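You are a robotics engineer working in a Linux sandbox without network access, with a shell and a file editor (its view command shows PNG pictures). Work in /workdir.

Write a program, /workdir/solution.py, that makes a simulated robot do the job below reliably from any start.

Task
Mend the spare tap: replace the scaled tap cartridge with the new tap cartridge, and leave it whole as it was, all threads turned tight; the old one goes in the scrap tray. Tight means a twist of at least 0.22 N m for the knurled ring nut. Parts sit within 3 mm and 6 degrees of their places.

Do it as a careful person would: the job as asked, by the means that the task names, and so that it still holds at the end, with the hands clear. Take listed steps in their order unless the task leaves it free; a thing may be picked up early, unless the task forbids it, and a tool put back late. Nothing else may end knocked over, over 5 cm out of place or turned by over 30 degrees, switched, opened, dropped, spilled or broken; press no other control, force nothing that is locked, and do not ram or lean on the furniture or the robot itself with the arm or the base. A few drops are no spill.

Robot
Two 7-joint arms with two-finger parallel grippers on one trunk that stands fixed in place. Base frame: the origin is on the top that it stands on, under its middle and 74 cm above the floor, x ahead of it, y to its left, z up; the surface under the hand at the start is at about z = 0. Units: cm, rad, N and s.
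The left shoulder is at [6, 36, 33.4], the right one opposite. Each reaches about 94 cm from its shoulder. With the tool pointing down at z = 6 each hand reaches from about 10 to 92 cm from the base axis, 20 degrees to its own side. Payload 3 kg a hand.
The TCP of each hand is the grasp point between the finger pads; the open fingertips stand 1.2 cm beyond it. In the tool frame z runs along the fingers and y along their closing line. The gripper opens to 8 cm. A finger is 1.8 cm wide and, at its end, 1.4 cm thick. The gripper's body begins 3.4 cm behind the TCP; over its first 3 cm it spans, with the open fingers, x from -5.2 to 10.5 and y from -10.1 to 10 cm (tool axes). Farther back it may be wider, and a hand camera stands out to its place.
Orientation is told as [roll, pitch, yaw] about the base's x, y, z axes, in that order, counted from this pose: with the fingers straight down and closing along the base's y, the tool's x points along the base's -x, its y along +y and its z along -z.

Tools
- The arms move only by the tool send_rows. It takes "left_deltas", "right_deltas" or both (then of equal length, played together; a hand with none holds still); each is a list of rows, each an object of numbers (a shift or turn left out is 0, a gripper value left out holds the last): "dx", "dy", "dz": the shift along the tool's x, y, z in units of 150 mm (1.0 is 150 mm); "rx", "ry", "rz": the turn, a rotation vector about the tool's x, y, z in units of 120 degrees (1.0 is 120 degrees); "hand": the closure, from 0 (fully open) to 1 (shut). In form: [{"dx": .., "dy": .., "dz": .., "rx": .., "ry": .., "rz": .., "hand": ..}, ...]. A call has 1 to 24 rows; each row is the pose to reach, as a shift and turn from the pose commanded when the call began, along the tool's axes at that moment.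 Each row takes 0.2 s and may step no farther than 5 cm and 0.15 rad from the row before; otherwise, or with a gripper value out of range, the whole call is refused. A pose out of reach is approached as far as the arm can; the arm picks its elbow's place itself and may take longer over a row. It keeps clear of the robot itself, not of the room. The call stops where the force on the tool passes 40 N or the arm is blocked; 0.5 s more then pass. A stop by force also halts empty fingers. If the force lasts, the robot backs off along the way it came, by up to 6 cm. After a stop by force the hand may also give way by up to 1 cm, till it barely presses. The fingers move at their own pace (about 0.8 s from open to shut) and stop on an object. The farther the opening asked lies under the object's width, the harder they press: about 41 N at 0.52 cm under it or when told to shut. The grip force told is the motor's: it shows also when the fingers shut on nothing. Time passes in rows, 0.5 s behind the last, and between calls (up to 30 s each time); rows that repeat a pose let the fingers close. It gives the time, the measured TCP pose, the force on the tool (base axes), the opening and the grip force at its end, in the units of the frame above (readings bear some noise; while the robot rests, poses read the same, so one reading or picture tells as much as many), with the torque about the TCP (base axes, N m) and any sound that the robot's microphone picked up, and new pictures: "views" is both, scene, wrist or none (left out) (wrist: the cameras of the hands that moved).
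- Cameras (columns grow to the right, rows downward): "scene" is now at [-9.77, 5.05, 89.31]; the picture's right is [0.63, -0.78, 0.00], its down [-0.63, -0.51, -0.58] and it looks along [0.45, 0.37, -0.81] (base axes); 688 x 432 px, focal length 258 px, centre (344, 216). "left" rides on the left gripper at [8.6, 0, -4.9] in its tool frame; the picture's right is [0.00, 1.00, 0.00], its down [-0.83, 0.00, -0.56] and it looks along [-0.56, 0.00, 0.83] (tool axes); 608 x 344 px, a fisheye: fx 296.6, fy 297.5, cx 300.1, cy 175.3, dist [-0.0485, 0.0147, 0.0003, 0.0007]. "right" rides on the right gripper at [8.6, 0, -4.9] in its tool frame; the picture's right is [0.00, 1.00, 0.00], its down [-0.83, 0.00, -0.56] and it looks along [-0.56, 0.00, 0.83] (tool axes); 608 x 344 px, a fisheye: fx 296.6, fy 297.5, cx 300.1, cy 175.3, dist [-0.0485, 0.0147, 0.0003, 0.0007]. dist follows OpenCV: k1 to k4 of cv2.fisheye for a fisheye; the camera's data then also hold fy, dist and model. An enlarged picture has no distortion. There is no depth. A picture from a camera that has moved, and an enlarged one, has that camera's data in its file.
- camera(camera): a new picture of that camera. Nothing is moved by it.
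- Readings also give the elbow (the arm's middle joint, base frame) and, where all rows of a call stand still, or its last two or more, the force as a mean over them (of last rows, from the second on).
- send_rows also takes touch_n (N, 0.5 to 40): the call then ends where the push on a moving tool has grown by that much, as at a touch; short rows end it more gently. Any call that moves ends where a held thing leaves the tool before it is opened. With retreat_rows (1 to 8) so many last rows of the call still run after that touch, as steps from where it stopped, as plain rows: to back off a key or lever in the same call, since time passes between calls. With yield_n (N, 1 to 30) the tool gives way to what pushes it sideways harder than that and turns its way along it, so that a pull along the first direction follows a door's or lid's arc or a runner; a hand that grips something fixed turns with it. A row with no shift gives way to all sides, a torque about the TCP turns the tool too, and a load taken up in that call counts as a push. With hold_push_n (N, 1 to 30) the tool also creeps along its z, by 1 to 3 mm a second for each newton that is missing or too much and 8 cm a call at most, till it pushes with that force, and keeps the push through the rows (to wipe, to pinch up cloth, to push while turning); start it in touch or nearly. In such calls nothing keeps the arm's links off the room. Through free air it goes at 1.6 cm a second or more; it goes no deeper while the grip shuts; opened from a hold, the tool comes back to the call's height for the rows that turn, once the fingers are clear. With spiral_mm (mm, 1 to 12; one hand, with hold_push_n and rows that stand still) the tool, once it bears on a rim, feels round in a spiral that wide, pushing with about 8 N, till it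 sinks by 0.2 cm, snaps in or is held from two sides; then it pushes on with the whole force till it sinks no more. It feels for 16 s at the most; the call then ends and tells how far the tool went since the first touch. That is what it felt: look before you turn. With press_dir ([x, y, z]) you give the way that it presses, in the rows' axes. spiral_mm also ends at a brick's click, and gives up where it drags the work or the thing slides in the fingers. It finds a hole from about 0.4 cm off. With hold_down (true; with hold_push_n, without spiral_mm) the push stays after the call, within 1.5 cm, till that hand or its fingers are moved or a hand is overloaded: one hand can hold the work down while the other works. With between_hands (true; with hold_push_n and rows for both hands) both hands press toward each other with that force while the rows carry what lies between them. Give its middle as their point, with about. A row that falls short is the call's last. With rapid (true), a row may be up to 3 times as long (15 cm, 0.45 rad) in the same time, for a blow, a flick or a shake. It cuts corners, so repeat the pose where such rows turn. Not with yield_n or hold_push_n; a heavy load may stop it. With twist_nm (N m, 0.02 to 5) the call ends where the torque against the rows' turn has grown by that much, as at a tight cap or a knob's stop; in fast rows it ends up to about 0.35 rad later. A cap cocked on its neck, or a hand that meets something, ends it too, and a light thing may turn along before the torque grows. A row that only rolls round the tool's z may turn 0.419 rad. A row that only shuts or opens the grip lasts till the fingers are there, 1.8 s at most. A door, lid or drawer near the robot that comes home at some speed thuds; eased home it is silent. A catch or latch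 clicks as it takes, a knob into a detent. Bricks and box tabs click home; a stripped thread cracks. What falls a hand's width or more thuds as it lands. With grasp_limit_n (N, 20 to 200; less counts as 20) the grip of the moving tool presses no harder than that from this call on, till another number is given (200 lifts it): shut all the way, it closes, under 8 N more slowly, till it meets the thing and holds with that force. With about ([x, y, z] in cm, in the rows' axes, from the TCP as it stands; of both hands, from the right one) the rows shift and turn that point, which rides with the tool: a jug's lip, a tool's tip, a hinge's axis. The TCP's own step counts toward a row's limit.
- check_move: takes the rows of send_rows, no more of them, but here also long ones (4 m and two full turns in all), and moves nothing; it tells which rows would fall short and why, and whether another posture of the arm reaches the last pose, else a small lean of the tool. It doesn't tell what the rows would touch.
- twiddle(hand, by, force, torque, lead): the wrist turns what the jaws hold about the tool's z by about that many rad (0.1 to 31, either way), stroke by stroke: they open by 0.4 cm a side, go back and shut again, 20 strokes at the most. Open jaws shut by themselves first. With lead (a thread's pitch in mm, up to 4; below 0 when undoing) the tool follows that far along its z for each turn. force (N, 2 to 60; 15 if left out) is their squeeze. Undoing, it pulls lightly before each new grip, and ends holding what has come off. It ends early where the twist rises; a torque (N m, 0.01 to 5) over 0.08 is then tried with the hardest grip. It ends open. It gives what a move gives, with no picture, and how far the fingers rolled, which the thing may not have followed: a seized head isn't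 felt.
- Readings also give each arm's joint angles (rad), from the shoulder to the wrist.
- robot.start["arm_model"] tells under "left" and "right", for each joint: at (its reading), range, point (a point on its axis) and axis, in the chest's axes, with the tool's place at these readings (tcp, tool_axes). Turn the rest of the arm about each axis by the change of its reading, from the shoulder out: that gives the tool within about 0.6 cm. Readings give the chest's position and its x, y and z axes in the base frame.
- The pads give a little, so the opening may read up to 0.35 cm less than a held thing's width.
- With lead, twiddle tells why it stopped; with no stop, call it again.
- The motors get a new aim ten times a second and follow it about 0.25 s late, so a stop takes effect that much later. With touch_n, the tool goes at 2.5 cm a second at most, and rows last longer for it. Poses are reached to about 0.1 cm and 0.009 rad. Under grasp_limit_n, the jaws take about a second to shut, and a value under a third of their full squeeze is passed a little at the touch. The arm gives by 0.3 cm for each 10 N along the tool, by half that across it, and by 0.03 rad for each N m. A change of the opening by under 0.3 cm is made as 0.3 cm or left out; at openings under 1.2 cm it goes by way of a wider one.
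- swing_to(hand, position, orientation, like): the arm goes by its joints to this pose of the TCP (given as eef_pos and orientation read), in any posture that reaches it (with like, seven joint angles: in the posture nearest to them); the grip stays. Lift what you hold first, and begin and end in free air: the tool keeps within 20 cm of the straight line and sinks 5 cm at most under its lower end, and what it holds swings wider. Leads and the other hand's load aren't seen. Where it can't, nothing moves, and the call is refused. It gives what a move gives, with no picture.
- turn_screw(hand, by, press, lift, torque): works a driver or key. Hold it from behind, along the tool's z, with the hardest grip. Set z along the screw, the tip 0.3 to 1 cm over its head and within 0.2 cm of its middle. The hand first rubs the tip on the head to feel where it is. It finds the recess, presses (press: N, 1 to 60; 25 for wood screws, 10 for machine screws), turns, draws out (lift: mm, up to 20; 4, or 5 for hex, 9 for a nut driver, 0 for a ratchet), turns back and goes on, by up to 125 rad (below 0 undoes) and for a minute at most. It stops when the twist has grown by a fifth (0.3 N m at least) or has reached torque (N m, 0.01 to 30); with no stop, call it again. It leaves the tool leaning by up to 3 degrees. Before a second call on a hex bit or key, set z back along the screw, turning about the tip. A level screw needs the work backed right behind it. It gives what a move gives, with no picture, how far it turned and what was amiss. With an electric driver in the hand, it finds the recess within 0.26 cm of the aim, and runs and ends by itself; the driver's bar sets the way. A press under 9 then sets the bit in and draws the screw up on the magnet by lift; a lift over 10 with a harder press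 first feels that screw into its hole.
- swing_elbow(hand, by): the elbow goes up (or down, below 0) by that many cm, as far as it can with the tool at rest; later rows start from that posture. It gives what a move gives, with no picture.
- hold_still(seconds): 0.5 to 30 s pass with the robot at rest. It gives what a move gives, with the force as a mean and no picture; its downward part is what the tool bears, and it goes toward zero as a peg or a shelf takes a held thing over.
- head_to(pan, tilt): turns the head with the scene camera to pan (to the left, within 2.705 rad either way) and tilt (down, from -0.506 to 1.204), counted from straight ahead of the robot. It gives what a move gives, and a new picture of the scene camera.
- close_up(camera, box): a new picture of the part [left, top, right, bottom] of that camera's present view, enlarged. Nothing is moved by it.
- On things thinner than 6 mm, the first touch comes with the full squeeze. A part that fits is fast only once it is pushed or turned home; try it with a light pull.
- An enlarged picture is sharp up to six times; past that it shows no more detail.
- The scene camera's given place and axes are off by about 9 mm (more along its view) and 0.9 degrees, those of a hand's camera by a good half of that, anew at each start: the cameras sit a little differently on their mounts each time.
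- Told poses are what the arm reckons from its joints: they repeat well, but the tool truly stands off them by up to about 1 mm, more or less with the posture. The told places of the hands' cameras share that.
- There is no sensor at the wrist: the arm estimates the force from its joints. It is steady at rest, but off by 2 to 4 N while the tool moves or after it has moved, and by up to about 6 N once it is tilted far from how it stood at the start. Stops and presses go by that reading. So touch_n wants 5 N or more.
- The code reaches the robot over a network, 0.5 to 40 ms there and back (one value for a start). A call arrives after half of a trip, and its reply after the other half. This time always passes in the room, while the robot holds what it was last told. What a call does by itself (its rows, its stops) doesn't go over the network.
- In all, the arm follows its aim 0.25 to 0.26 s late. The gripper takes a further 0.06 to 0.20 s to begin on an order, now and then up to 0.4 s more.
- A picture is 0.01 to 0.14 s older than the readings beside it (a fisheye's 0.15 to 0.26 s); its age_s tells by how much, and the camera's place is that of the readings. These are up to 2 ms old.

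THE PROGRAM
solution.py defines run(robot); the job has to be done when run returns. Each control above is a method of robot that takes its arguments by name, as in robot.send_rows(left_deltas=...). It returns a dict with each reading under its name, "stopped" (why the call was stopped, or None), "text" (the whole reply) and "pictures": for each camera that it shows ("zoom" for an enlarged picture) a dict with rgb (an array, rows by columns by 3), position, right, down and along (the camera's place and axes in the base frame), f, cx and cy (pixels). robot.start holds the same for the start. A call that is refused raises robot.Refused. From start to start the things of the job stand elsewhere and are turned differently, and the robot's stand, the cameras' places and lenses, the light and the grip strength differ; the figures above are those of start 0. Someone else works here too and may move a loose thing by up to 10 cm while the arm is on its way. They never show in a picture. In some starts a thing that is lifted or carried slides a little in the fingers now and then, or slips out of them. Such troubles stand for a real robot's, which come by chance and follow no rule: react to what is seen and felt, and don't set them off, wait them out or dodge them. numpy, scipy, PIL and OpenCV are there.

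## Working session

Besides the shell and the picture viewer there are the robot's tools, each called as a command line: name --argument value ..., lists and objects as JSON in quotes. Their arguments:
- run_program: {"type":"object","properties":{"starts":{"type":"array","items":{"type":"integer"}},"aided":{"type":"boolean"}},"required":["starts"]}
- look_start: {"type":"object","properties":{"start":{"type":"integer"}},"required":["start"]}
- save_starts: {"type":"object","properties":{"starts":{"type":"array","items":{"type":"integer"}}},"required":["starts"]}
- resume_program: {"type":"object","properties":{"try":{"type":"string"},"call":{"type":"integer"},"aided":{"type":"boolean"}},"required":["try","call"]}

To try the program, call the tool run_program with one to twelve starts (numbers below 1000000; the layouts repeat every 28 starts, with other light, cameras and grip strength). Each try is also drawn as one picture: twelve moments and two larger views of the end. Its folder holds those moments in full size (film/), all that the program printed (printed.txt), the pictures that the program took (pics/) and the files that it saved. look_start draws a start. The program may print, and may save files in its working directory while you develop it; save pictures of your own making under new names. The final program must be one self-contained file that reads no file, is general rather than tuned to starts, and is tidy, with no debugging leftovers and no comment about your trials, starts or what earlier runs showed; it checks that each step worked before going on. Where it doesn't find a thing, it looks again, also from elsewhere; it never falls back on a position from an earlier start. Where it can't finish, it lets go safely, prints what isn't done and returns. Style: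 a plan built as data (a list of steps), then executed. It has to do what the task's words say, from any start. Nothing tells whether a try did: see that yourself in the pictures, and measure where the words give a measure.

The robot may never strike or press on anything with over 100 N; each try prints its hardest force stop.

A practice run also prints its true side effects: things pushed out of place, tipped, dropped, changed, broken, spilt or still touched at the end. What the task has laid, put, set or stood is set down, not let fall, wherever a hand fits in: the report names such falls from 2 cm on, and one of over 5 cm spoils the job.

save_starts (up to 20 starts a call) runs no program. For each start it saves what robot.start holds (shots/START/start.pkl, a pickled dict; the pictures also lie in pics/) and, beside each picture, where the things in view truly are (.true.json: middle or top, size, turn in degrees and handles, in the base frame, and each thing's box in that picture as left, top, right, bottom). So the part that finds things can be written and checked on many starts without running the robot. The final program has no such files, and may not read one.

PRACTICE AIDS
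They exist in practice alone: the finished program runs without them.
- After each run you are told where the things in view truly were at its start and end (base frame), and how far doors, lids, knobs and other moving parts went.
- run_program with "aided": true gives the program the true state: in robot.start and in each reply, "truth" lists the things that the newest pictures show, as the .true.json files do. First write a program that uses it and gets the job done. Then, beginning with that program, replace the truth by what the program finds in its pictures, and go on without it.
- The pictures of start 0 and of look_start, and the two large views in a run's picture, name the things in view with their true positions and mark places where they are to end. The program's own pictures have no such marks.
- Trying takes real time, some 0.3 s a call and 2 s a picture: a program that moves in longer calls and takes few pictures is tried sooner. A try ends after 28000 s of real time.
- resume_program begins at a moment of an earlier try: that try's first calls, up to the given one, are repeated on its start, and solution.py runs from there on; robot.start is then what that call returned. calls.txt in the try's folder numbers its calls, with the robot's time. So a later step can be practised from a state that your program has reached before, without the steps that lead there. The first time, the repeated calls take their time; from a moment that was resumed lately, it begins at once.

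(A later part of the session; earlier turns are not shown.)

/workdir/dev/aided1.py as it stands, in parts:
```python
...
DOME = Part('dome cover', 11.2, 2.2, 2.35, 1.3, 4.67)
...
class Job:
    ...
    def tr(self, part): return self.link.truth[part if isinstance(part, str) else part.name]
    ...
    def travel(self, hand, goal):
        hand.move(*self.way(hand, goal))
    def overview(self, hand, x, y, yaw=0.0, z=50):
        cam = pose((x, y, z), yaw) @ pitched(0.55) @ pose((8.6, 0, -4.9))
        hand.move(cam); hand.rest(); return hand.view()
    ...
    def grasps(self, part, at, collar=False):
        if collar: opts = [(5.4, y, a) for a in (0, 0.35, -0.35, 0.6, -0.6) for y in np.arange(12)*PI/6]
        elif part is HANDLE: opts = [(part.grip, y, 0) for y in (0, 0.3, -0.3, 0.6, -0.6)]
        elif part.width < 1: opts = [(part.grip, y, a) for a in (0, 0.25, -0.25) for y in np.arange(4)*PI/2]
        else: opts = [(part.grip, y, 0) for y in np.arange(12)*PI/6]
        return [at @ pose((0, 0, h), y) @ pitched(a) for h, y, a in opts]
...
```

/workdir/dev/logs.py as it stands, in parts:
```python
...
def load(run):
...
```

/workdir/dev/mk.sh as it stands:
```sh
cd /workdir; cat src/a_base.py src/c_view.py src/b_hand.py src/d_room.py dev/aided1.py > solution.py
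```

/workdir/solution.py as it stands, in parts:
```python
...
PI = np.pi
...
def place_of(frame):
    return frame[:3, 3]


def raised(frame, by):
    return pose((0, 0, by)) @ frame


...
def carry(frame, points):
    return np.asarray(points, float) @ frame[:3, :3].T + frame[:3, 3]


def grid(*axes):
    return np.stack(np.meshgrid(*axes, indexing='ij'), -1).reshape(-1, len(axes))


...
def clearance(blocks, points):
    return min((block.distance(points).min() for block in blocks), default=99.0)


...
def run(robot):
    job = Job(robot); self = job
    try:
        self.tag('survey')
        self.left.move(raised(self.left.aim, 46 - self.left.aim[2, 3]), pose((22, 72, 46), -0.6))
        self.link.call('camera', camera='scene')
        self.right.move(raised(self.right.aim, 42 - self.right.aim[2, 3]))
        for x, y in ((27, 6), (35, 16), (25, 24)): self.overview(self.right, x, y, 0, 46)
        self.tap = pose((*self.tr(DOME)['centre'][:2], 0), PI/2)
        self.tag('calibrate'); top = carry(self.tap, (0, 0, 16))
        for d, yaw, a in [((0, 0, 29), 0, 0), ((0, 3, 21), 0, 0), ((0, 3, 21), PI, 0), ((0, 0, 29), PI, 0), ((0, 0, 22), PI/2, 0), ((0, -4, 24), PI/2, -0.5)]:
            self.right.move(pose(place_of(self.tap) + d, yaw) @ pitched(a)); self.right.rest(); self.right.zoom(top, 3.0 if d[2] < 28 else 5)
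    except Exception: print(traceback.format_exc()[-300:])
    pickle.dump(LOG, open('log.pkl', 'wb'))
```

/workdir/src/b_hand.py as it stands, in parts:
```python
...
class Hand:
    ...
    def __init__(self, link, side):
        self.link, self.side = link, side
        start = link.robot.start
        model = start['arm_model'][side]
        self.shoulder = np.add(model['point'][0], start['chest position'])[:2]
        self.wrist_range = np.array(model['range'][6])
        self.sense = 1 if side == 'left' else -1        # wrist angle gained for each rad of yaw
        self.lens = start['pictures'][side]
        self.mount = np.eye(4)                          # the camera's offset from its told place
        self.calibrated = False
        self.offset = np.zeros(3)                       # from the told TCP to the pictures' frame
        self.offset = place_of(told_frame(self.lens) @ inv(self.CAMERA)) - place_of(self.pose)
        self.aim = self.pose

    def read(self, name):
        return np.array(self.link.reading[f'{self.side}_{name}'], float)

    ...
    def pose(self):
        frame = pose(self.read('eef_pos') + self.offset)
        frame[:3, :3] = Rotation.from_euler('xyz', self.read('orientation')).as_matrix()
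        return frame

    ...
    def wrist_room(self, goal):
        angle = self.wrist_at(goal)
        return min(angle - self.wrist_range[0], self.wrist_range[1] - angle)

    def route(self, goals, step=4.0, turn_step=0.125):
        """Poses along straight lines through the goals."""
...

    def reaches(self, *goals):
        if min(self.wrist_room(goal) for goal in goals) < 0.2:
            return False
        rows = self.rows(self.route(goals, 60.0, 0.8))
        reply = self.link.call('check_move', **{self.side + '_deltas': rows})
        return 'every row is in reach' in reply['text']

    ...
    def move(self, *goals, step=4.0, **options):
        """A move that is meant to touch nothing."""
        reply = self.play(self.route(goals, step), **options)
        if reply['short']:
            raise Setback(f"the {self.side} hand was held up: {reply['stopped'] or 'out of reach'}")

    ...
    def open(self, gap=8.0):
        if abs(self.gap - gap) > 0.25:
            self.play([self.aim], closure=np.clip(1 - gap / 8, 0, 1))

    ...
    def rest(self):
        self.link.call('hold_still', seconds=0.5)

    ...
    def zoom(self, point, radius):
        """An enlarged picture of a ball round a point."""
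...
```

```bash
cd /workdir && cat dev/aided1.py
```

```text
import pickle, hashlib, traceback, time
Part = namedtuple('Part', 'name seat height radius grip width')
HANDLE = Part('tap handle', 13.4, 3.4, 2.1, 1.4, 4.16)
DOME = Part('dome cover', 11.2, 2.2, 2.35, 1.3, 4.67)
NUT = Part('knurled ring nut', 10.4, 2.3, 1.95, 2.2, 3.76)
OLD = Part('scaled tap cartridge', 6.6, 8.4, 1.75, 7.35, 0.84)
NEW = OLD._replace(name='new tap cartridge')
LOG = []; T0 = time.time()
np.set_printoptions(precision=2, suppress=True, linewidth=200)

class DevLink(Link):
    truth = {}; tag = ''; n = 0; hands = {}
    def call(self, name, **a):
        r = Link.call(self, name, **a); self.n += 1
        for t in r.get('truth') or []: self.truth[t['name']] = dict(t, n=self.n)
        rec = {k: v for k, v in r.items() if k != 'pictures'}
        rec['pictures'] = {k: dict({a_: b for a_, b in p.items() if a_ != 'rgb'}, md5=hashlib.md5(np.ascontiguousarray(p['rgb']).tobytes()).hexdigest()) for k, p in (r.get('pictures') or {}).items()}
        LOG.append(dict(n=self.n, name=name, args=a, tag=self.tag, reply=rec, real=time.time() - T0, aim={s: h.aim for s, h in self.hands.items()}))
        return r

def true_pose(t):
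    c = np.array(t.get('centre') or t['top'], float); y = np.radians(t['yaw'])
    if 'cartridge' in t['name']: d = y - PI/2; return pose(c - [0.175*np.cos(d), 0.175*np.sin(d), 4.2], d)
    if 'handle' in t['name']: d = y + PI; return pose(c - [3.33*np.cos(d), 3.33*np.sin(d), 1.7], d)
    if 'top' in t: return pose([c[0], c[1], 0], y)
    return pose([c[0], c[1], c[2] - t['size'][2]/2], y)

class Job:
    def __init__(self, robot):
        self.link = DevLink(robot)
        for t in robot.start.get('truth') or []: self.link.truth[t['name']] = dict(t, n=0)
        self.left, self.right = Hand(self.link, 'left'), Hand(self.link, 'right')
        self.link.hands = dict(left=self.left, right=self.right)
        self.loose = {}; self.stack = [OLD, NUT, DOME, HANDLE]; self.tap = None; self.held = None; self.walls = []; self.tray = None
    def say(self, *a): print(f"{self.link.reading['clock']:.0f}s #{self.link.n}", *a)
    def tag(self, s): self.link.tag = s
    def tr(self, part): return self.link.truth[part if isinstance(part, str) else part.name]
    def brief(self, part):
        t = self.tr(part); return f"{t['name'][:9]} {t.get('centre') or t.get('top')} yaw {t['yaw']} tilt {t.get('tilt')}"
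    def blocks_of(self, part, at):
        top = place_of(at)[2] + part.height
        out = [Block(at, (0, 0), part.radius, top)]
        if part is HANDLE: out.append(Block(at @ pose((5.3, 0, 0)), (3.4, 0.8), 0, top + 0.1))
        return out
    def obstacles(self, without=None):
        out = list(self.walls)
        if self.tap is not None:
            out += [Block(self.tap, (4.5, 4.5), 0, 2.1), Block(self.tap, (1.2, 6.6), 0, 0.6), Block(self.tap, (0, 0), 2.4, 11.2), Block(self.tap @ pose((7, 0, 0)), (7, 0), 1.2, 10.6)]
            for p in self.stack:
                if p is not without: out += self.blocks_of(p, raised(self.tap, p.seat))
        if self.tray is not None: out.append(Block(self.tray, (6.8, 5.0), 0, 2.3))
        for p, at in self.loose.items():
            if p is not without: out += self.blocks_of(p, at)
        return out
    def load_points(self, part, grasp):
        a = np.linspace(0, 2*PI, 12, endpoint=False)
        pts = np.stack([part.radius*np.cos(a), part.radius*np.sin(a), 0*a], 1)
        if part is HANDLE: pts = np.concatenate([pts, slab((2, 8.7), (-0.8, 0.8), 1.8)])
        return carry(grasp, pts)
    def way(self, hand, goal):
        pts = hand_points(hand.gap)
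        if self.held: pts = np.concatenate([pts, self.load_points(*self.held)])
        blocks = self.obstacles()
        z0, z1 = place_of(hand.aim)[2], place_of(goal)[2]
        for z in np.arange(max(z0, z1), 46, 1.5):
            up, over = raised(hand.aim, z - z0), raised(goal, z - z1)
            poses = hand.route([up, over], 2.0, 0.2)
            poses = [p for p in poses if abs(p[2, 3] - z) < 1e-6]
            if clearance(blocks, np.concatenate([carry(p, pts) for p in poses])) > 1.8: break
        return [up, over, goal]
    def travel(self, hand, goal):
        hand.move(*self.way(hand, goal))
    def overview(self, hand, x, y, yaw=0.0, z=50):
        cam = pose((x, y, z), yaw) @ pitched(0.55) @ pose((8.6, 0, -4.9))
        hand.move(cam); hand.rest(); return hand.view()
    def survey(self):
        self.tag('survey')
        self.left.move(raised(self.left.aim, 46 - self.left.aim[2, 3]), pose((22, 72, 46), -0.6))
        self.link.call('camera', camera='scene')
        self.right.move(raised(self.right.aim, 44 - self.right.aim[2, 3]))
        self.overview(self.right, 33, 16, 4.1); self.overview(self.right, 35, 38, 4.3)
        self.link.call('close_up', camera='right', box=[134, 2, 474, 342])
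        self.tap = pose((*self.tr(DOME)['centre'][:2], 0), PI/2)
        self.loose[NEW] = true_pose(self.tr(NEW)); self.tray = true_pose(self.tr('scrap tray'))
        lf = min((t for r in LOG for t in r['reply'].get('truth') or [] if t['name'] == 'leaflet'), key=lambda t: norm(np.array(t['centre'][:2]) - place_of(self.tap)[:2]))
        f = pose((*lf['centre'][:2], 0), np.radians(lf['yaw']) + PI/2)
        self.walls = [Block(f @ pose((-9.65 + 10 + 0.6*z, 0, 0)), (10, 21), 0, z + 3) for z in range(0, 26, 3)]
        self.say('survey', self.brief(DOME), self.brief(NEW), self.brief('scrap tray'))
    def calibrate(self):
        self.tag('calibrate'); top = carry(self.tap, (0, 0, 16))
        for z, yaw in [(32, -1.2), (22, -1.2), (22, 1.9), (32, 1.9), (22, 0)]:
            self.travel(self.right, self.tap @ pose((0, 0, z), yaw)); self.right.rest(); self.right.zoom(top, 3.0 if z < 30 else 5)
    def grasps(self, part, at, collar=False):
        if collar: opts = [(5.4, y, a) for a in (0, 0.35, -0.35, 0.6, -0.6) for y in np.arange(12)*PI/6]
        elif part is HANDLE: opts = [(part.grip, y, 0) for y in (0, 0.3, -0.3, 0.6, -0.6)]
        elif part.width < 1: opts = [(part.grip, y, a) for a in (0, 0.25, -0.25) for y in np.arange(4)*PI/2]
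        else: opts = [(part.grip, y, 0) for y in np.arange(12)*PI/6]
        return [at @ pose((0, 0, h), y) @ pitched(a) for h, y, a in opts]
    def choose(self, hand, part, at, collar=False):
        blocks = self.obstacles(part); pts = hand_points((2.1 if collar else part.width) + 1.8)
        rated = []
        for g in self.grasps(part, at, collar):
            c = clearance(blocks, carry(g, pts))
            if c > 0.5 and hand.wrist_room(g) > 0.3:
                pref = abs(wrap(yaw_of(g) - yaw_of(at))) * 5 if part is HANDLE else 0.2*abs(hand.wrist_at(g) - hand.wrist)
                rated.append((pref + 3*tilt_of(g) - min(c, 2), len(rated), g))
        for _, _, g in sorted(rated)[:14]:
            if hand.reaches(*self.way(hand, raised(g, 8)), g): return g
    def look(self, hand, part):
        self.tag('look ' + part.name); hand.rest(); hand.view()
        at = self.loose[part]; hand.zoom(carry(at, (0, 0, part.height/2)), 5.5 if part.height > 5 or part is HANDLE else 4)
        new = true_pose(self.tr(part)); moved = norm(place_of(new) - place_of(at))
        if moved > 0.4 or self.tr(part)['tilt'] > 5: self.say('MOVED', round(moved, 1), self.brief(part), 'was', place_of(at), round(np.degrees(yaw_of(at))))
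        if self.tr(part)['tilt'] > 10: raise Failure('lying')
        self.loose[part] = new; return moved
    def inhand(self, hand):
        part, grasp = self.held
        self.tag('inhand ' + part.name); hand.rest(); hand.zoom(carry(hand.pose @ grasp, (0, 0, part.height/2)), 4.2)
        new = inv(hand.pose) @ true_pose(self.tr(part)); d = place_of(new) - place_of(grasp)
        if norm(d) > 0.2 or self.tr(part)['tilt'] > 3: self.say('SLID', d, self.brief(part), 'gap', hand.gap)
        if norm(d) > 3: raise Setback('lost')
        if norm(d) > 0.15: grasp = grasp.copy(); grasp[:3, 3] += d*[1, 0, 1]; self.held = part, grasp
    def clamp(self, hand, part, at, g, width):
        hand.open(width + 1.8); self.tag('grasp ' + part.name)
        hand.move(g, step=1.0, touch_n=9); hand.shut()
        if abs(hand.gap - width) > 0.3: self.say('bad gap', hand.gap); hand.open(width + 2); hand.move(raised(g, 8)); raise Setback('missed')
        grasp = inv(hand.pose) @ at; grasp[1, 3] = 0
        self.held = part, grasp
    def pick(self, part, hand=None, collar=False):
        hand = hand or self.right
        for _ in range(4):
            at = self.loose[part]
            g = self.choose(hand, part, at, collar)
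            if g is None: return False
            self.tag('approach'); self.travel(hand, raised(g, 8))
            if self.look(hand, part) < 0.4: break
        g = self.loose[part] @ inv(at) @ g if part.width < 1 and not collar or part is HANDLE else pose(place_of(self.loose[part]) - place_of(at)) @ g
        self.clamp(hand, part, self.loose[part], g, 2.1 if collar else part.width)
        del self.loose[part]; self.tag('lift')
        hand.move(raised(g, 4), step=2); self.inhand(hand)
        return True
    def spot(self, hand, centre=None, yaws=None):
        part, grasp = self.held; blocks = self.obstacles(); pts = hand_points(hand.gap + 2.0)
        foot = self.load_points(part, np.eye(4)) * [1, 1, 0]
        cands = carry(self.tap, grid(np.arange(-17, 26, 1.5), np.arange(-12, 11, 1.5), [0]))
        d = norm(cands - (carry(self.tap, (-4, 0, 0)) if centre is None else centre), axis=1)
        for need in (2.5, 1.5, 0.8):
            tries = 0
            for c in cands[np.argsort(d)]:
                if min(b.beside(c) for b in blocks) < part.radius + need: continue
                for y in sorted(np.arange(12)*PI/6 if yaws is None else yaws, key=lambda y: abs(hand.wrist_at(pose(c, y) @ inv(grasp)) + 0.5)):
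                    at = pose(c, y); g = at @ inv(grasp)
                    if hand.wrist_room(g) < 0.5 or min(b.beside(carry(at, foot)).min() for b in blocks) < need: continue
                    if clearance(blocks, carry(g, pts)) < need*0.7: continue
                    tries += 1
                    if hand.reaches(*self.way(hand, raised(g, 4)), g): return at
                    if tries % 2 == 0: break
                if tries > 12: break
        raise Failure('no spot')
    def put(self, hand, at):
        part = self.held[0]
        self.tag('carry'); self.travel(hand, raised(at @ inv(self.held[1]), 3 + (2 if at[2, 3] > 0.2 else 0))); self.inhand(hand)
        self.tag('put'); g = at @ inv(self.held[1])
        r = hand.play(hand.route([raised(g, -0.15)], 1.0), touch_n=6)
        at = hand.pose @ self.held[1]
        if abs(hand.pose[2, 3] - g[2, 3]) > 0.3: self.say('put height off', hand.pose[2, 3] - g[2, 3], r['stopped'])
        hand.open(hand.gap + 2.0); self.held = None; self.loose[part] = at
        hand.move(raised(hand.aim, 8)); self.look(hand, part)
        self.say('put', self.brief(part), 'meant', place_of(at))
    def take_off(self, part):
        hand = self.right; at = raised(self.tap, part.seat)
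        if part is OLD: at = at @ pose(yaw=PI/2)
        g = self.tap @ pose((0, 0, part.seat + part.grip))
        self.tag('approach'); self.travel(hand, raised(g, 7)); hand.rest(); self.tag('mounted ' + part.name); hand.zoom(carry(at, (0, 0, part.height - 1)), 3.5)
        self.clamp(hand, part, at, g, part.width)
        if part is NUT: self.unscrew(); self.held = part, inv(hand.aim) @ raised(at, hand.aim[2, 3] - part.seat - part.grip); self.held = part, pose((0, 0, -part.grip))
        self.tag('lift'); rise = (15.0 if part is not OLD else 11.2) - part.seat
        hand.move(raised(hand.aim, rise + 1.0), step=1.0); self.stack.remove(part)
        self.inhand(hand)
    def stroke(self, way, force=200, **kw):
        hand = self.right; lo, hi = hand.wrist_range + [0.45, -0.45]
        a, b = (hi, lo) if way > 0 else (lo, hi)
        hand.open(NUT.width + 1.2); hand.roll(hand.sense*(a - hand.wrist)); hand.shut(force)
        ang = hand.sense*(b - hand.wrist)
        r = hand.roll(ang, 0.15*ang/2/PI, **kw)
        return r, ang
    def unscrew(self):
        hand = self.right; total = 0; self.tag('unscrew')
        for i in range(8):
            r, ang = self.stroke(1); total += ang
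            if r['short']: self.say('stroke short', r['stopped'])
            if total > 14:
                start = hand.aim; r = hand.play(hand.route([raised(start, 0.6)], 0.2), touch_n=8)
                self.say('unscrewed', round(total, 1), 'pull', r['short'], hand.read('contact_force'), self.brief(NUT))
                if not r['short']: return
                hand.move(start)
        raise Failure('nut stuck')
    def park(self, part):
        self.put(self.right, self.spot(self.right))
    def scrap(self):
        hand = self.right; self.tag('tray'); hand.view()
        old = self.tray; self.tray = true_pose(self.tr('scrap tray'))
        if norm(place_of(old) - place_of(self.tray)) > 0.4: self.say('TRAY MOVED', self.brief('scrap tray'))
        tray, self.tray = self.tray, None; blocks = self.obstacles(); self.tray = tray
        grasp = self.held[1]; pts = hand_points(3.0); rated = []
        for c in grid([-3, -1.5, 0, 1.5, 3], [-1.5, 0, 1.5], [0.4]):
            for y in np.arange(12)*PI/6:
                at = tray @ pose(c, y); g = at @ inv(grasp)
                room = min(clearance(blocks, carry(g, pts)), clearance(blocks, carry(g, self.load_points(*self.held))))
                if room > 0.6 and hand.wrist_room(g) > 0.4: rated.append((0.2*norm(c) - min(room, 2) + 0.1*abs(hand.wrist_at(g) - hand.wrist), len(rated), at))
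        for _, _, at in sorted(rated)[:40]:
            g = at @ inv(grasp)
            if hand.reaches(*self.way(hand, raised(g, 5)), g): return self.put(hand, at)
        raise Failure('tray out of reach')
    def fetch(self, part):
        for _ in range(3):
            if self.pick(part): return
            self.say('staging needed')
            if self.pick(part, self.right, True): hand = self.right
            else:
                self.travel(self.right, pose((42, -8, 40), 0.5))
                if not self.pick(part, self.left, True): raise Failure('cannot reach')
                hand = self.left
            self.put(hand, self.spot(hand, carry(self.tap, (-2, -9, 0)), np.arange(4)*PI/2))
            if hand is self.left: self.travel(hand, pose((22, 72, 46), -0.6))
        raise Failure('fetch')
    def fit(self, part):
        hand = self.right; at = raised(self.tap, part.seat + (0.45 if part is NUT else 0))
        if part is NEW: at = at @ pose(yaw=PI/2)
        if part in (NUT, DOME):
            g = at @ inv(self.held[1])
            want = hand.wrist_range[0] + 0.5 if part is NUT else -0.3
            at = at @ pose(yaw=hand.sense*(want - hand.wrist_at(g)))
        rise = (15.0 if part is not NEW else 11.2) - at[2, 3]
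        self.tag('carry'); self.travel(hand, raised(at @ inv(self.held[1]), rise + 2.0)); self.inhand(hand)
        self.tag('fit'); g = at @ inv(self.held[1])
        hand.move(raised(g, rise + 0.6), step=1.0); hand.rest(); e0 = place_of(hand.pose) - place_of(hand.aim)
        r = hand.play(hand.route([raised(g, -0.3)], 0.5), touch_n=6)
        e = place_of(hand.pose) - place_of(g)
        self.say('fit', part.name[:9], 'hover err', e0, 'end', e, r['short'], hand.read('contact_force'))
        if e[2] > 0.35:
            r = hand.play([hand.aim]*3, hold_push_n=8, spiral_mm=3)
            self.say('spiral', place_of(hand.pose) - place_of(g), r['text'].split('\n')[-1][:150])
        if part is DOME:
            r = hand.play([hand.aim]*4, hold_push_n=20); self.say('press', place_of(hand.pose) - place_of(g), 'snap' in r['text'])
        if part is NUT: self.screw()
        hand.open(hand.gap + 2.0); self.held = None; self.stack.append(part)
        hand.move(raised(hand.aim, 7)); hand.rest(); self.tag('mounted ' + part.name); hand.zoom(carry(at, (0, 0, part.height - 1)), 3.5)
        self.say('fitted', self.brief(part))
    def screw(self):
        hand = self.right; self.tag('screw'); axis = place_of(hand.aim)[:2].copy()
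        ang = hand.sense*(hand.wrist_range[1] - 0.45 - hand.wrist)
        r = hand.roll(ang, hold_push_n=6, step=0.3); total = -ang
        self.say('started', round(total, 1), r['stopped'], place_of(hand.pose), hand.read('contact_force'), hand.read('wrist_torque'))
        for i in range(5):
            r, ang = self.stroke(-1, 20, twist_nm=0.35); total -= ang
            self.say('run', round(total, 1), bool(r['stopped']), hand.gap, hand.read('gripper_force'), hand.read('wrist_torque')[2], place_of(hand.pose))
            if r['stopped'] or total > 21: break
        hand.open(NUT.width + 1.2); hand.roll(hand.sense*(-2.5 - hand.wrist)); t0 = hand.read('wrist_torque')[2]; hand.shut()
        hand.zoom(place_of(hand.pose), 4); self.say('before tight', self.brief(NUT), t0)
        for i in range(4):
            y0 = yaw_of(hand.pose); r = hand.roll(-1.0, step=0.042, twist_nm=0.45)
            self.say('tight', round(wrap(yaw_of(hand.pose) - y0), 2), bool(r['stopped']), hand.gap, hand.read('wrist_torque')[2])
            if r['stopped']: break
        hand.zoom(place_of(hand.pose), 4); self.say('tight', self.brief(NUT))
    def again(self, part, *steps):
        for attempt in range(3):
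            try:
                for s in steps: s()
                return
            except Setback as e:
                hand = self.left if self.left.gap < 3 or self.left.aim[1, 3] < 65 else self.right
                self.say('SETBACK', e, self.link.tag, place_of(hand.pose), hand.gap, self.link.reading['text'].split('\n')[-1][:200])
                self.tag('setback'); hand.view(); hand.rest(); hand.rest(); hand.view(); self.link.call('camera', camera='scene'); self.say(self.brief(part))
                t = self.tr(part)
                if t['foot_top_z'][0] > 0.6 or t['tilt'] > 10: raise Failure('no recovery')
                self.held = None; self.loose[part] = true_pose(t); hand.open()
                if part in self.stack: self.stack.remove(part)
                if steps[-1].__name__ == 'fit_': steps = steps
                elif part is OLD: steps = (lambda: self.fetch(part), self.scrap)
                else: return
        raise Failure('too many')
    def run(self):
        self.survey(); self.calibrate()
        for p in (HANDLE, DOME, NUT): self.again(p, lambda: self.take_off(p), lambda: self.park(p))
        self.again(OLD, lambda: self.take_off(OLD), self.scrap)
        self.tag('bore'); self.travel(self.right, self.tap @ pose((0, 0, 18))); self.right.rest(); self.right.zoom(carry(self.tap, (0, 0, 11.2)), 3.2)
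        for p in (NEW, NUT, DOME, HANDLE):
            def fit_(): self.fit(p)
            self.again(p, lambda: self.fetch(p), fit_)
        self.tag('end'); self.travel(self.right, pose((38, 0, 40), 0.8)); self.say('done')

def run(robot):
    job = Job(robot)
    try: job.run()
    except Exception: print(traceback.format_exc()[-700:])
    print('real', round(time.time() - T0))
    pickle.dump(LOG, open('log.pkl', 'wb'))
```

```bash
cd /workdir && ls shots/0 shots/0/pics && python3 - <<'E'
import json,glob,numpy as np
for s in range(28):
    T={}
    for f in glob.glob(f'shots/{s}/pics/*.true.json'):
        d=json.load(open(f)); d=d if isinstance(d,list) else d.get('things') or list(d.values())[0]
        for t in d: T.setdefault(t['name'],[]).append(t)
    if s==0: print({k:len(v) for k,v in T.items()}); print(T['leaflet'][0])
    c=lambda t:np.array(t.get('centre') or t.get('top'))
    tap=c(T['dome cover'][0]) if 'dome cover' in T else None
    lf=min(T['leaflet'],key=lambda t:np.linalg.norm(c(t)[:2]-tap[:2])) if 'leaflet' in T else None
    n=T['new tap cartridge'][0]; tr=T['scrap tray'][0]
    print(s,'tap',tap[:2],'new',np.round(c(n)[:2]-tap[:2],1),n['yaw'],'tray',np.round(c(tr)[:2]-tap[:2],1),tr['yaw'],'lf',lf and (np.round(c(lf)-tap*[1,1,0],1),lf['yaw']))
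E
```

```text
shots/0:
pics
start.pkl

shots/0/pics:
000_left.json
000_left.png
000_left.true.json
000_right.json
000_right.png
000_right.true.json
000_scene.json
000_scene.png
000_scene.true.json
{'new tap cartridge': 3, 'tap handle': 3, 'dome cover': 3, 'scrap tray': 3, 'filter housing': 9, 'pump unit': 3, 'leaflet': 3, 'turned pump stand': 3, 'soap flask': 3}
{'name': 'leaflet', 'centre': [57.6, 20.7, 13.3], 'size': [42.0, 19.3, 26.5], 'yaw': -103.0, 'tilt': 0, 'foot_top_z': [0.0, 26.5], 'box': [365, 139, 494, 268]}
0 tap [35.5 25.5] new [-10.9   7. ] -102.0 tray [-12.7 -14.3] 11.0 lf (array([22.1, -4.8, 13.3]), -103.0)
1 tap [35.5 25.5] new [-11.    9.8] -129.0 tray [-11.9 -10.5] -15.0 lf (array([18.3,  4.6, 13.3]), -103.0)
2 tap [35.5 25.5] new [-11.1  16.2] -99.0 tray [-15.    2.9] -90.0 lf (array([19.3,  0.8, 13.3]), -82.0)
3 tap [35.5 25.5] new [5.8 9.6] 161.0 tray [-16.8 -12.4] 30.0 lf (array([24.9,  9.4, 13.3]), -89.0)
4 tap [35.5 25.5] new [-13.3   0.9] 131.0 tray [ -3.5 -14.5] 2.0 lf (array([20.5,  1.4, 13.3]), -82.0)
5 tap [35.5 35.5] new [-3.  15.9] -68.0 tray [-16.8 -10.5] 14.0 lf (array([30. , -3.2, 13.3]), -92.0)
6 tap [35.5 25.5] new [-4.9 10.6] -149.0 tray [-15.6  -2.4] -90.0 lf (array([21.1,  0.4, 13.3]), -96.0)
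7 tap [35.5 25.5] new [ 7.1 14.4] -25.0 tray [-10.9 -11.7] -16.0 lf (array([21.3, -8.1, 13.3]), -89.0)
8 tap [35.5 35.5] new [-11.7  12.1] -50.0 tray [ -2.8 -18.4] 7.0 lf (array([21.3, -4.6, 13.3]), -90.0)
9 tap [35.5 25.5] new [-5.8 11.9] 118.0 tray [-14.6  -6.5] -8.0 lf (array([18.2, -3. , 13.3]), -87.0)
10 tap [35.5 25.5] new [-12.4  -3.5] 77.0 tray [  0.8 -14.9] 30.0 lf (array([25.4,  9. , 13.3]), -105.0)
11 tap [35.5 25.5] new [-12.6   2.5] -101.0 tray [ -4.7 -11.5] -27.0 lf (array([23.3, -0.1, 13.3]), -72.0)
12 tap [35.5 25.5] new [ 7.9 -7.9] -135.0 tray [-13.4 -13.4] -38.0 lf (array([23.1, -6.8, 13.3]), -91.0)
13 tap [30.5 25.5] new [ 9.6 -5.8] 103.0 tray [-17.7  -9.3] -38.0 lf (array([29.1,  7. , 13.3]), -96.0)
14 tap [35.5 25.5] new [-14.8   3.2] 41.0 tray [-2.  15.7] 95.0 lf (array([17.7, -4.4, 13.3]), -92.0)
15 tap [35.5 35.5] new [ 4.7 10.1] -102.0 tray [ -8.4 -12.2] -24.0 lf (array([25.3,  0.9, 13.3]), -106.0)
16 tap [35.5 25.5] new [-15.9   3.9] -145.0 tray [-16.2 -15.4] 14.0 lf (array([20. , -8.5, 13.3]), -86.0)
17 tap [35.5 35.5] new [ 4.9 24.1] -153.0 tray [ -6.1 -14.4] -31.0 lf (array([23. , -3.4, 13.3]), -100.0)
18 tap [30.5 25.5] new [-5.4 10.9] 2.0 tray [ -6.4 -14.4] 19.0 lf (array([30.9,  5.9, 13.3]), -90.0)
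19 tap [35.5 25.5] new [-12.8  -0.7] 177.0 tray [ -6.8 -18.7] 2.0 lf (array([20.6, -8.4, 13.3]), -94.0)
20 tap [35.5 25.5] new [-12.  13.] -17.0 tray [-11.7 -10.5] 14.0 lf (array([21.3,  2.4, 13.3]), -94.0)
21 tap [35.5 20.5] new [-8.9  8.5] -82.0 tray [ -2.7 -13.4] -29.0 lf (array([24.4,  8.1, 13.3]), -110.0)
22 tap [30.5 30.5] new [-4.5 11.4] 21.0 tray [  1.3 -16.8] -14.0 lf (array([24.3, -8.3, 13.3]), -91.0)
23 tap [30.5 30.5] new [-2.4 15.7] -149.0 tray [ -7.6 -14.4] 6.0 lf (array([28.3, -0.6, 13.3]), -98.0)
24 tap [35.5 30.5] new [-6.1 12.5] -71.0 tray [ -7.9 -12.7] -28.0 lf (array([18.7,  9.2, 13.3]), -100.0)
25 tap [35.5 35.5] new [-10.1  19.7] -154.0 tray [ -6.2 -16.2] -34.0 lf (array([23.1, -0.4, 13.3]), -108.0)
26 tap [35.5 30.5] new [-12.2   1.8] -142.0 tray [-10.5 -15.4] -32.0 lf (array([20.3, -2.4, 13.3]), -73.0)
27 tap [30.5 25.5] new [-7.9  9.9] 108.0 tray [-18.  -11.3] 4.0 lf (array([21.5,  7.5, 13.3]), -79.0)
```

View /workdir/start0/pics/000_scene.png

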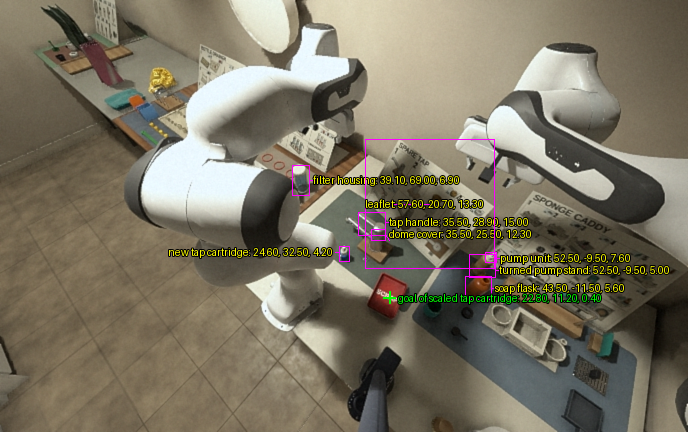

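```bash
cd /workdir && python3 - <<'E'
import re
s=open('src/b_hand.py').read()
s=s.replace('''    def reaches(self, *goals):
        if min(self.wrist_room(goal) for goal in goals) < 0.2:
            return False
''','''    def stretch(self, goal):
        """How far the arm is stretched at a pose: 1 when it is straight."""
        wrist = carry(goal, [0, 0, 20.7]) - [*self.shoulder, self.shoulder_height]
        level = wrist - goal[:3, 2] * (wrist @ goal[:3, 2])
        return norm(wrist - 8.8 * level / norm(level)) / 71.5

    def reaches(self, *goals):
        if any(self.wrist_room(goal) < 0.2 or self.stretch(goal) > 0.99 for goal in goals):
            return False
''')
s=s.replace('''        self.shoulder = np.add(model['point'][0], start['chest position'])[:2]
''','''        self.shoulder = np.add(model['point'][0], start['chest position'])[:2]
        self.shoulder_height = model['point'][1][2] + start['chest position'][2]
''')
open('src/b_hand.py','w').write(s)
s=open('dev/aided1.py').read()
a=s.index("        for z in np.arange(max(z0, z1), 46, 1.5):"); b=s.index("    def travel(")
s=s[:a]+'''        for z in np.arange(min(z0, z1), 46, 1.5):
            up, over = raised(hand.aim, max(z - z0, 0)), raised(goal, max(z - z1, 0))
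            poses = hand.route([up, over], 2.0, 0.2)[len(hand.route([up], 2.0, 0.2)) - 1:]
            if clearance(blocks, np.concatenate([carry(p, pts) for p in poses])) > 1.8: break
        return [up, over, goal]
'''+s[b:]
a=s.index("        self.right.move(raised(self.right.aim, 44"); b=s.index("        self.tap = pose((*self.tr(DOME)")
s=s[:a]+'''        self.right.move(raised(self.right.aim, 42 - self.right.aim[2, 3]))
        for x, y in ((27, 6), (35, 16), (25, 24)): self.overview(self.right, x, y, 0, 46)
'''+s[b:]
a=s.index("        for z, yaw in [(32, -1.2)"); b=s.index("    def grasps(")
s=s[:a]+'''        for d, yaw in [((0, 0, 29), 0), ((0, 3, 21), 0), ((0, 3, 21), PI), ((0, 0, 29), PI), ((0, 0, 22), PI/2)]:
            self.right.move(pose(place_of(self.tap) + d, yaw)); self.right.rest(); self.right.zoom(top, 3.0 if d[2] < 28 else 5)
'''+s[b:]
s=s.replace('''        cands = carry(self.tap, grid(np.arange(-17, 26, 1.5), np.arange(-12, 11, 1.5), [0]))
''','''        cands = carry(self.tap, grid(np.arange(-32, 26, 1.5), np.arange(-12, 26, 1.5), [0]))
        rel = cands - place_of(self.tap)
        cands = cands[((rel[:, 1] > -17) | (rel[:, 0] < -16)) & (cands[:, 0] > 12) & (norm(cands[:, :2] - [6, 36], axis=1) > 24)]
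        cands = np.array([c for c in cands if hand.stretch(pose(c + [0, 0, 1])) < 0.975])
''')
s=s.replace("if tries > 12: break","if tries > 16: break")
open('dev/aided1.py','w').write(s)
E
python3 -c "
import pickle
s=pickle.load(open('/workdir/shots/0/start.pkl','rb')); print(s['arm_model']['right']['point'], s['arm_model']['right']['range'], s['chest position'])"; sh dev/mk.sh; python3 -c "import ast;ast.parse(open('/workdir/solution.py').read())"
```

```text
[[6.0, -36.0, 0.0], [6.0, -36.0, 0.0], [8.51, -34.51, 31.47], [14.3, -28.68, 30.73], [42.03, -0.9, 32.1], [42.03, -0.9, 32.1], [48.22, 5.36, 21.4]] [[-2.86234, 2.86234], [-1.72788, 1.72788], [-2.86234, 2.86234], [0.10472, 3.03687], [-2.86234, 2.86234], [-0.57596, 3.12414], [-3.64774, 2.07694]] [0.01, 0.0, 33.39]
```

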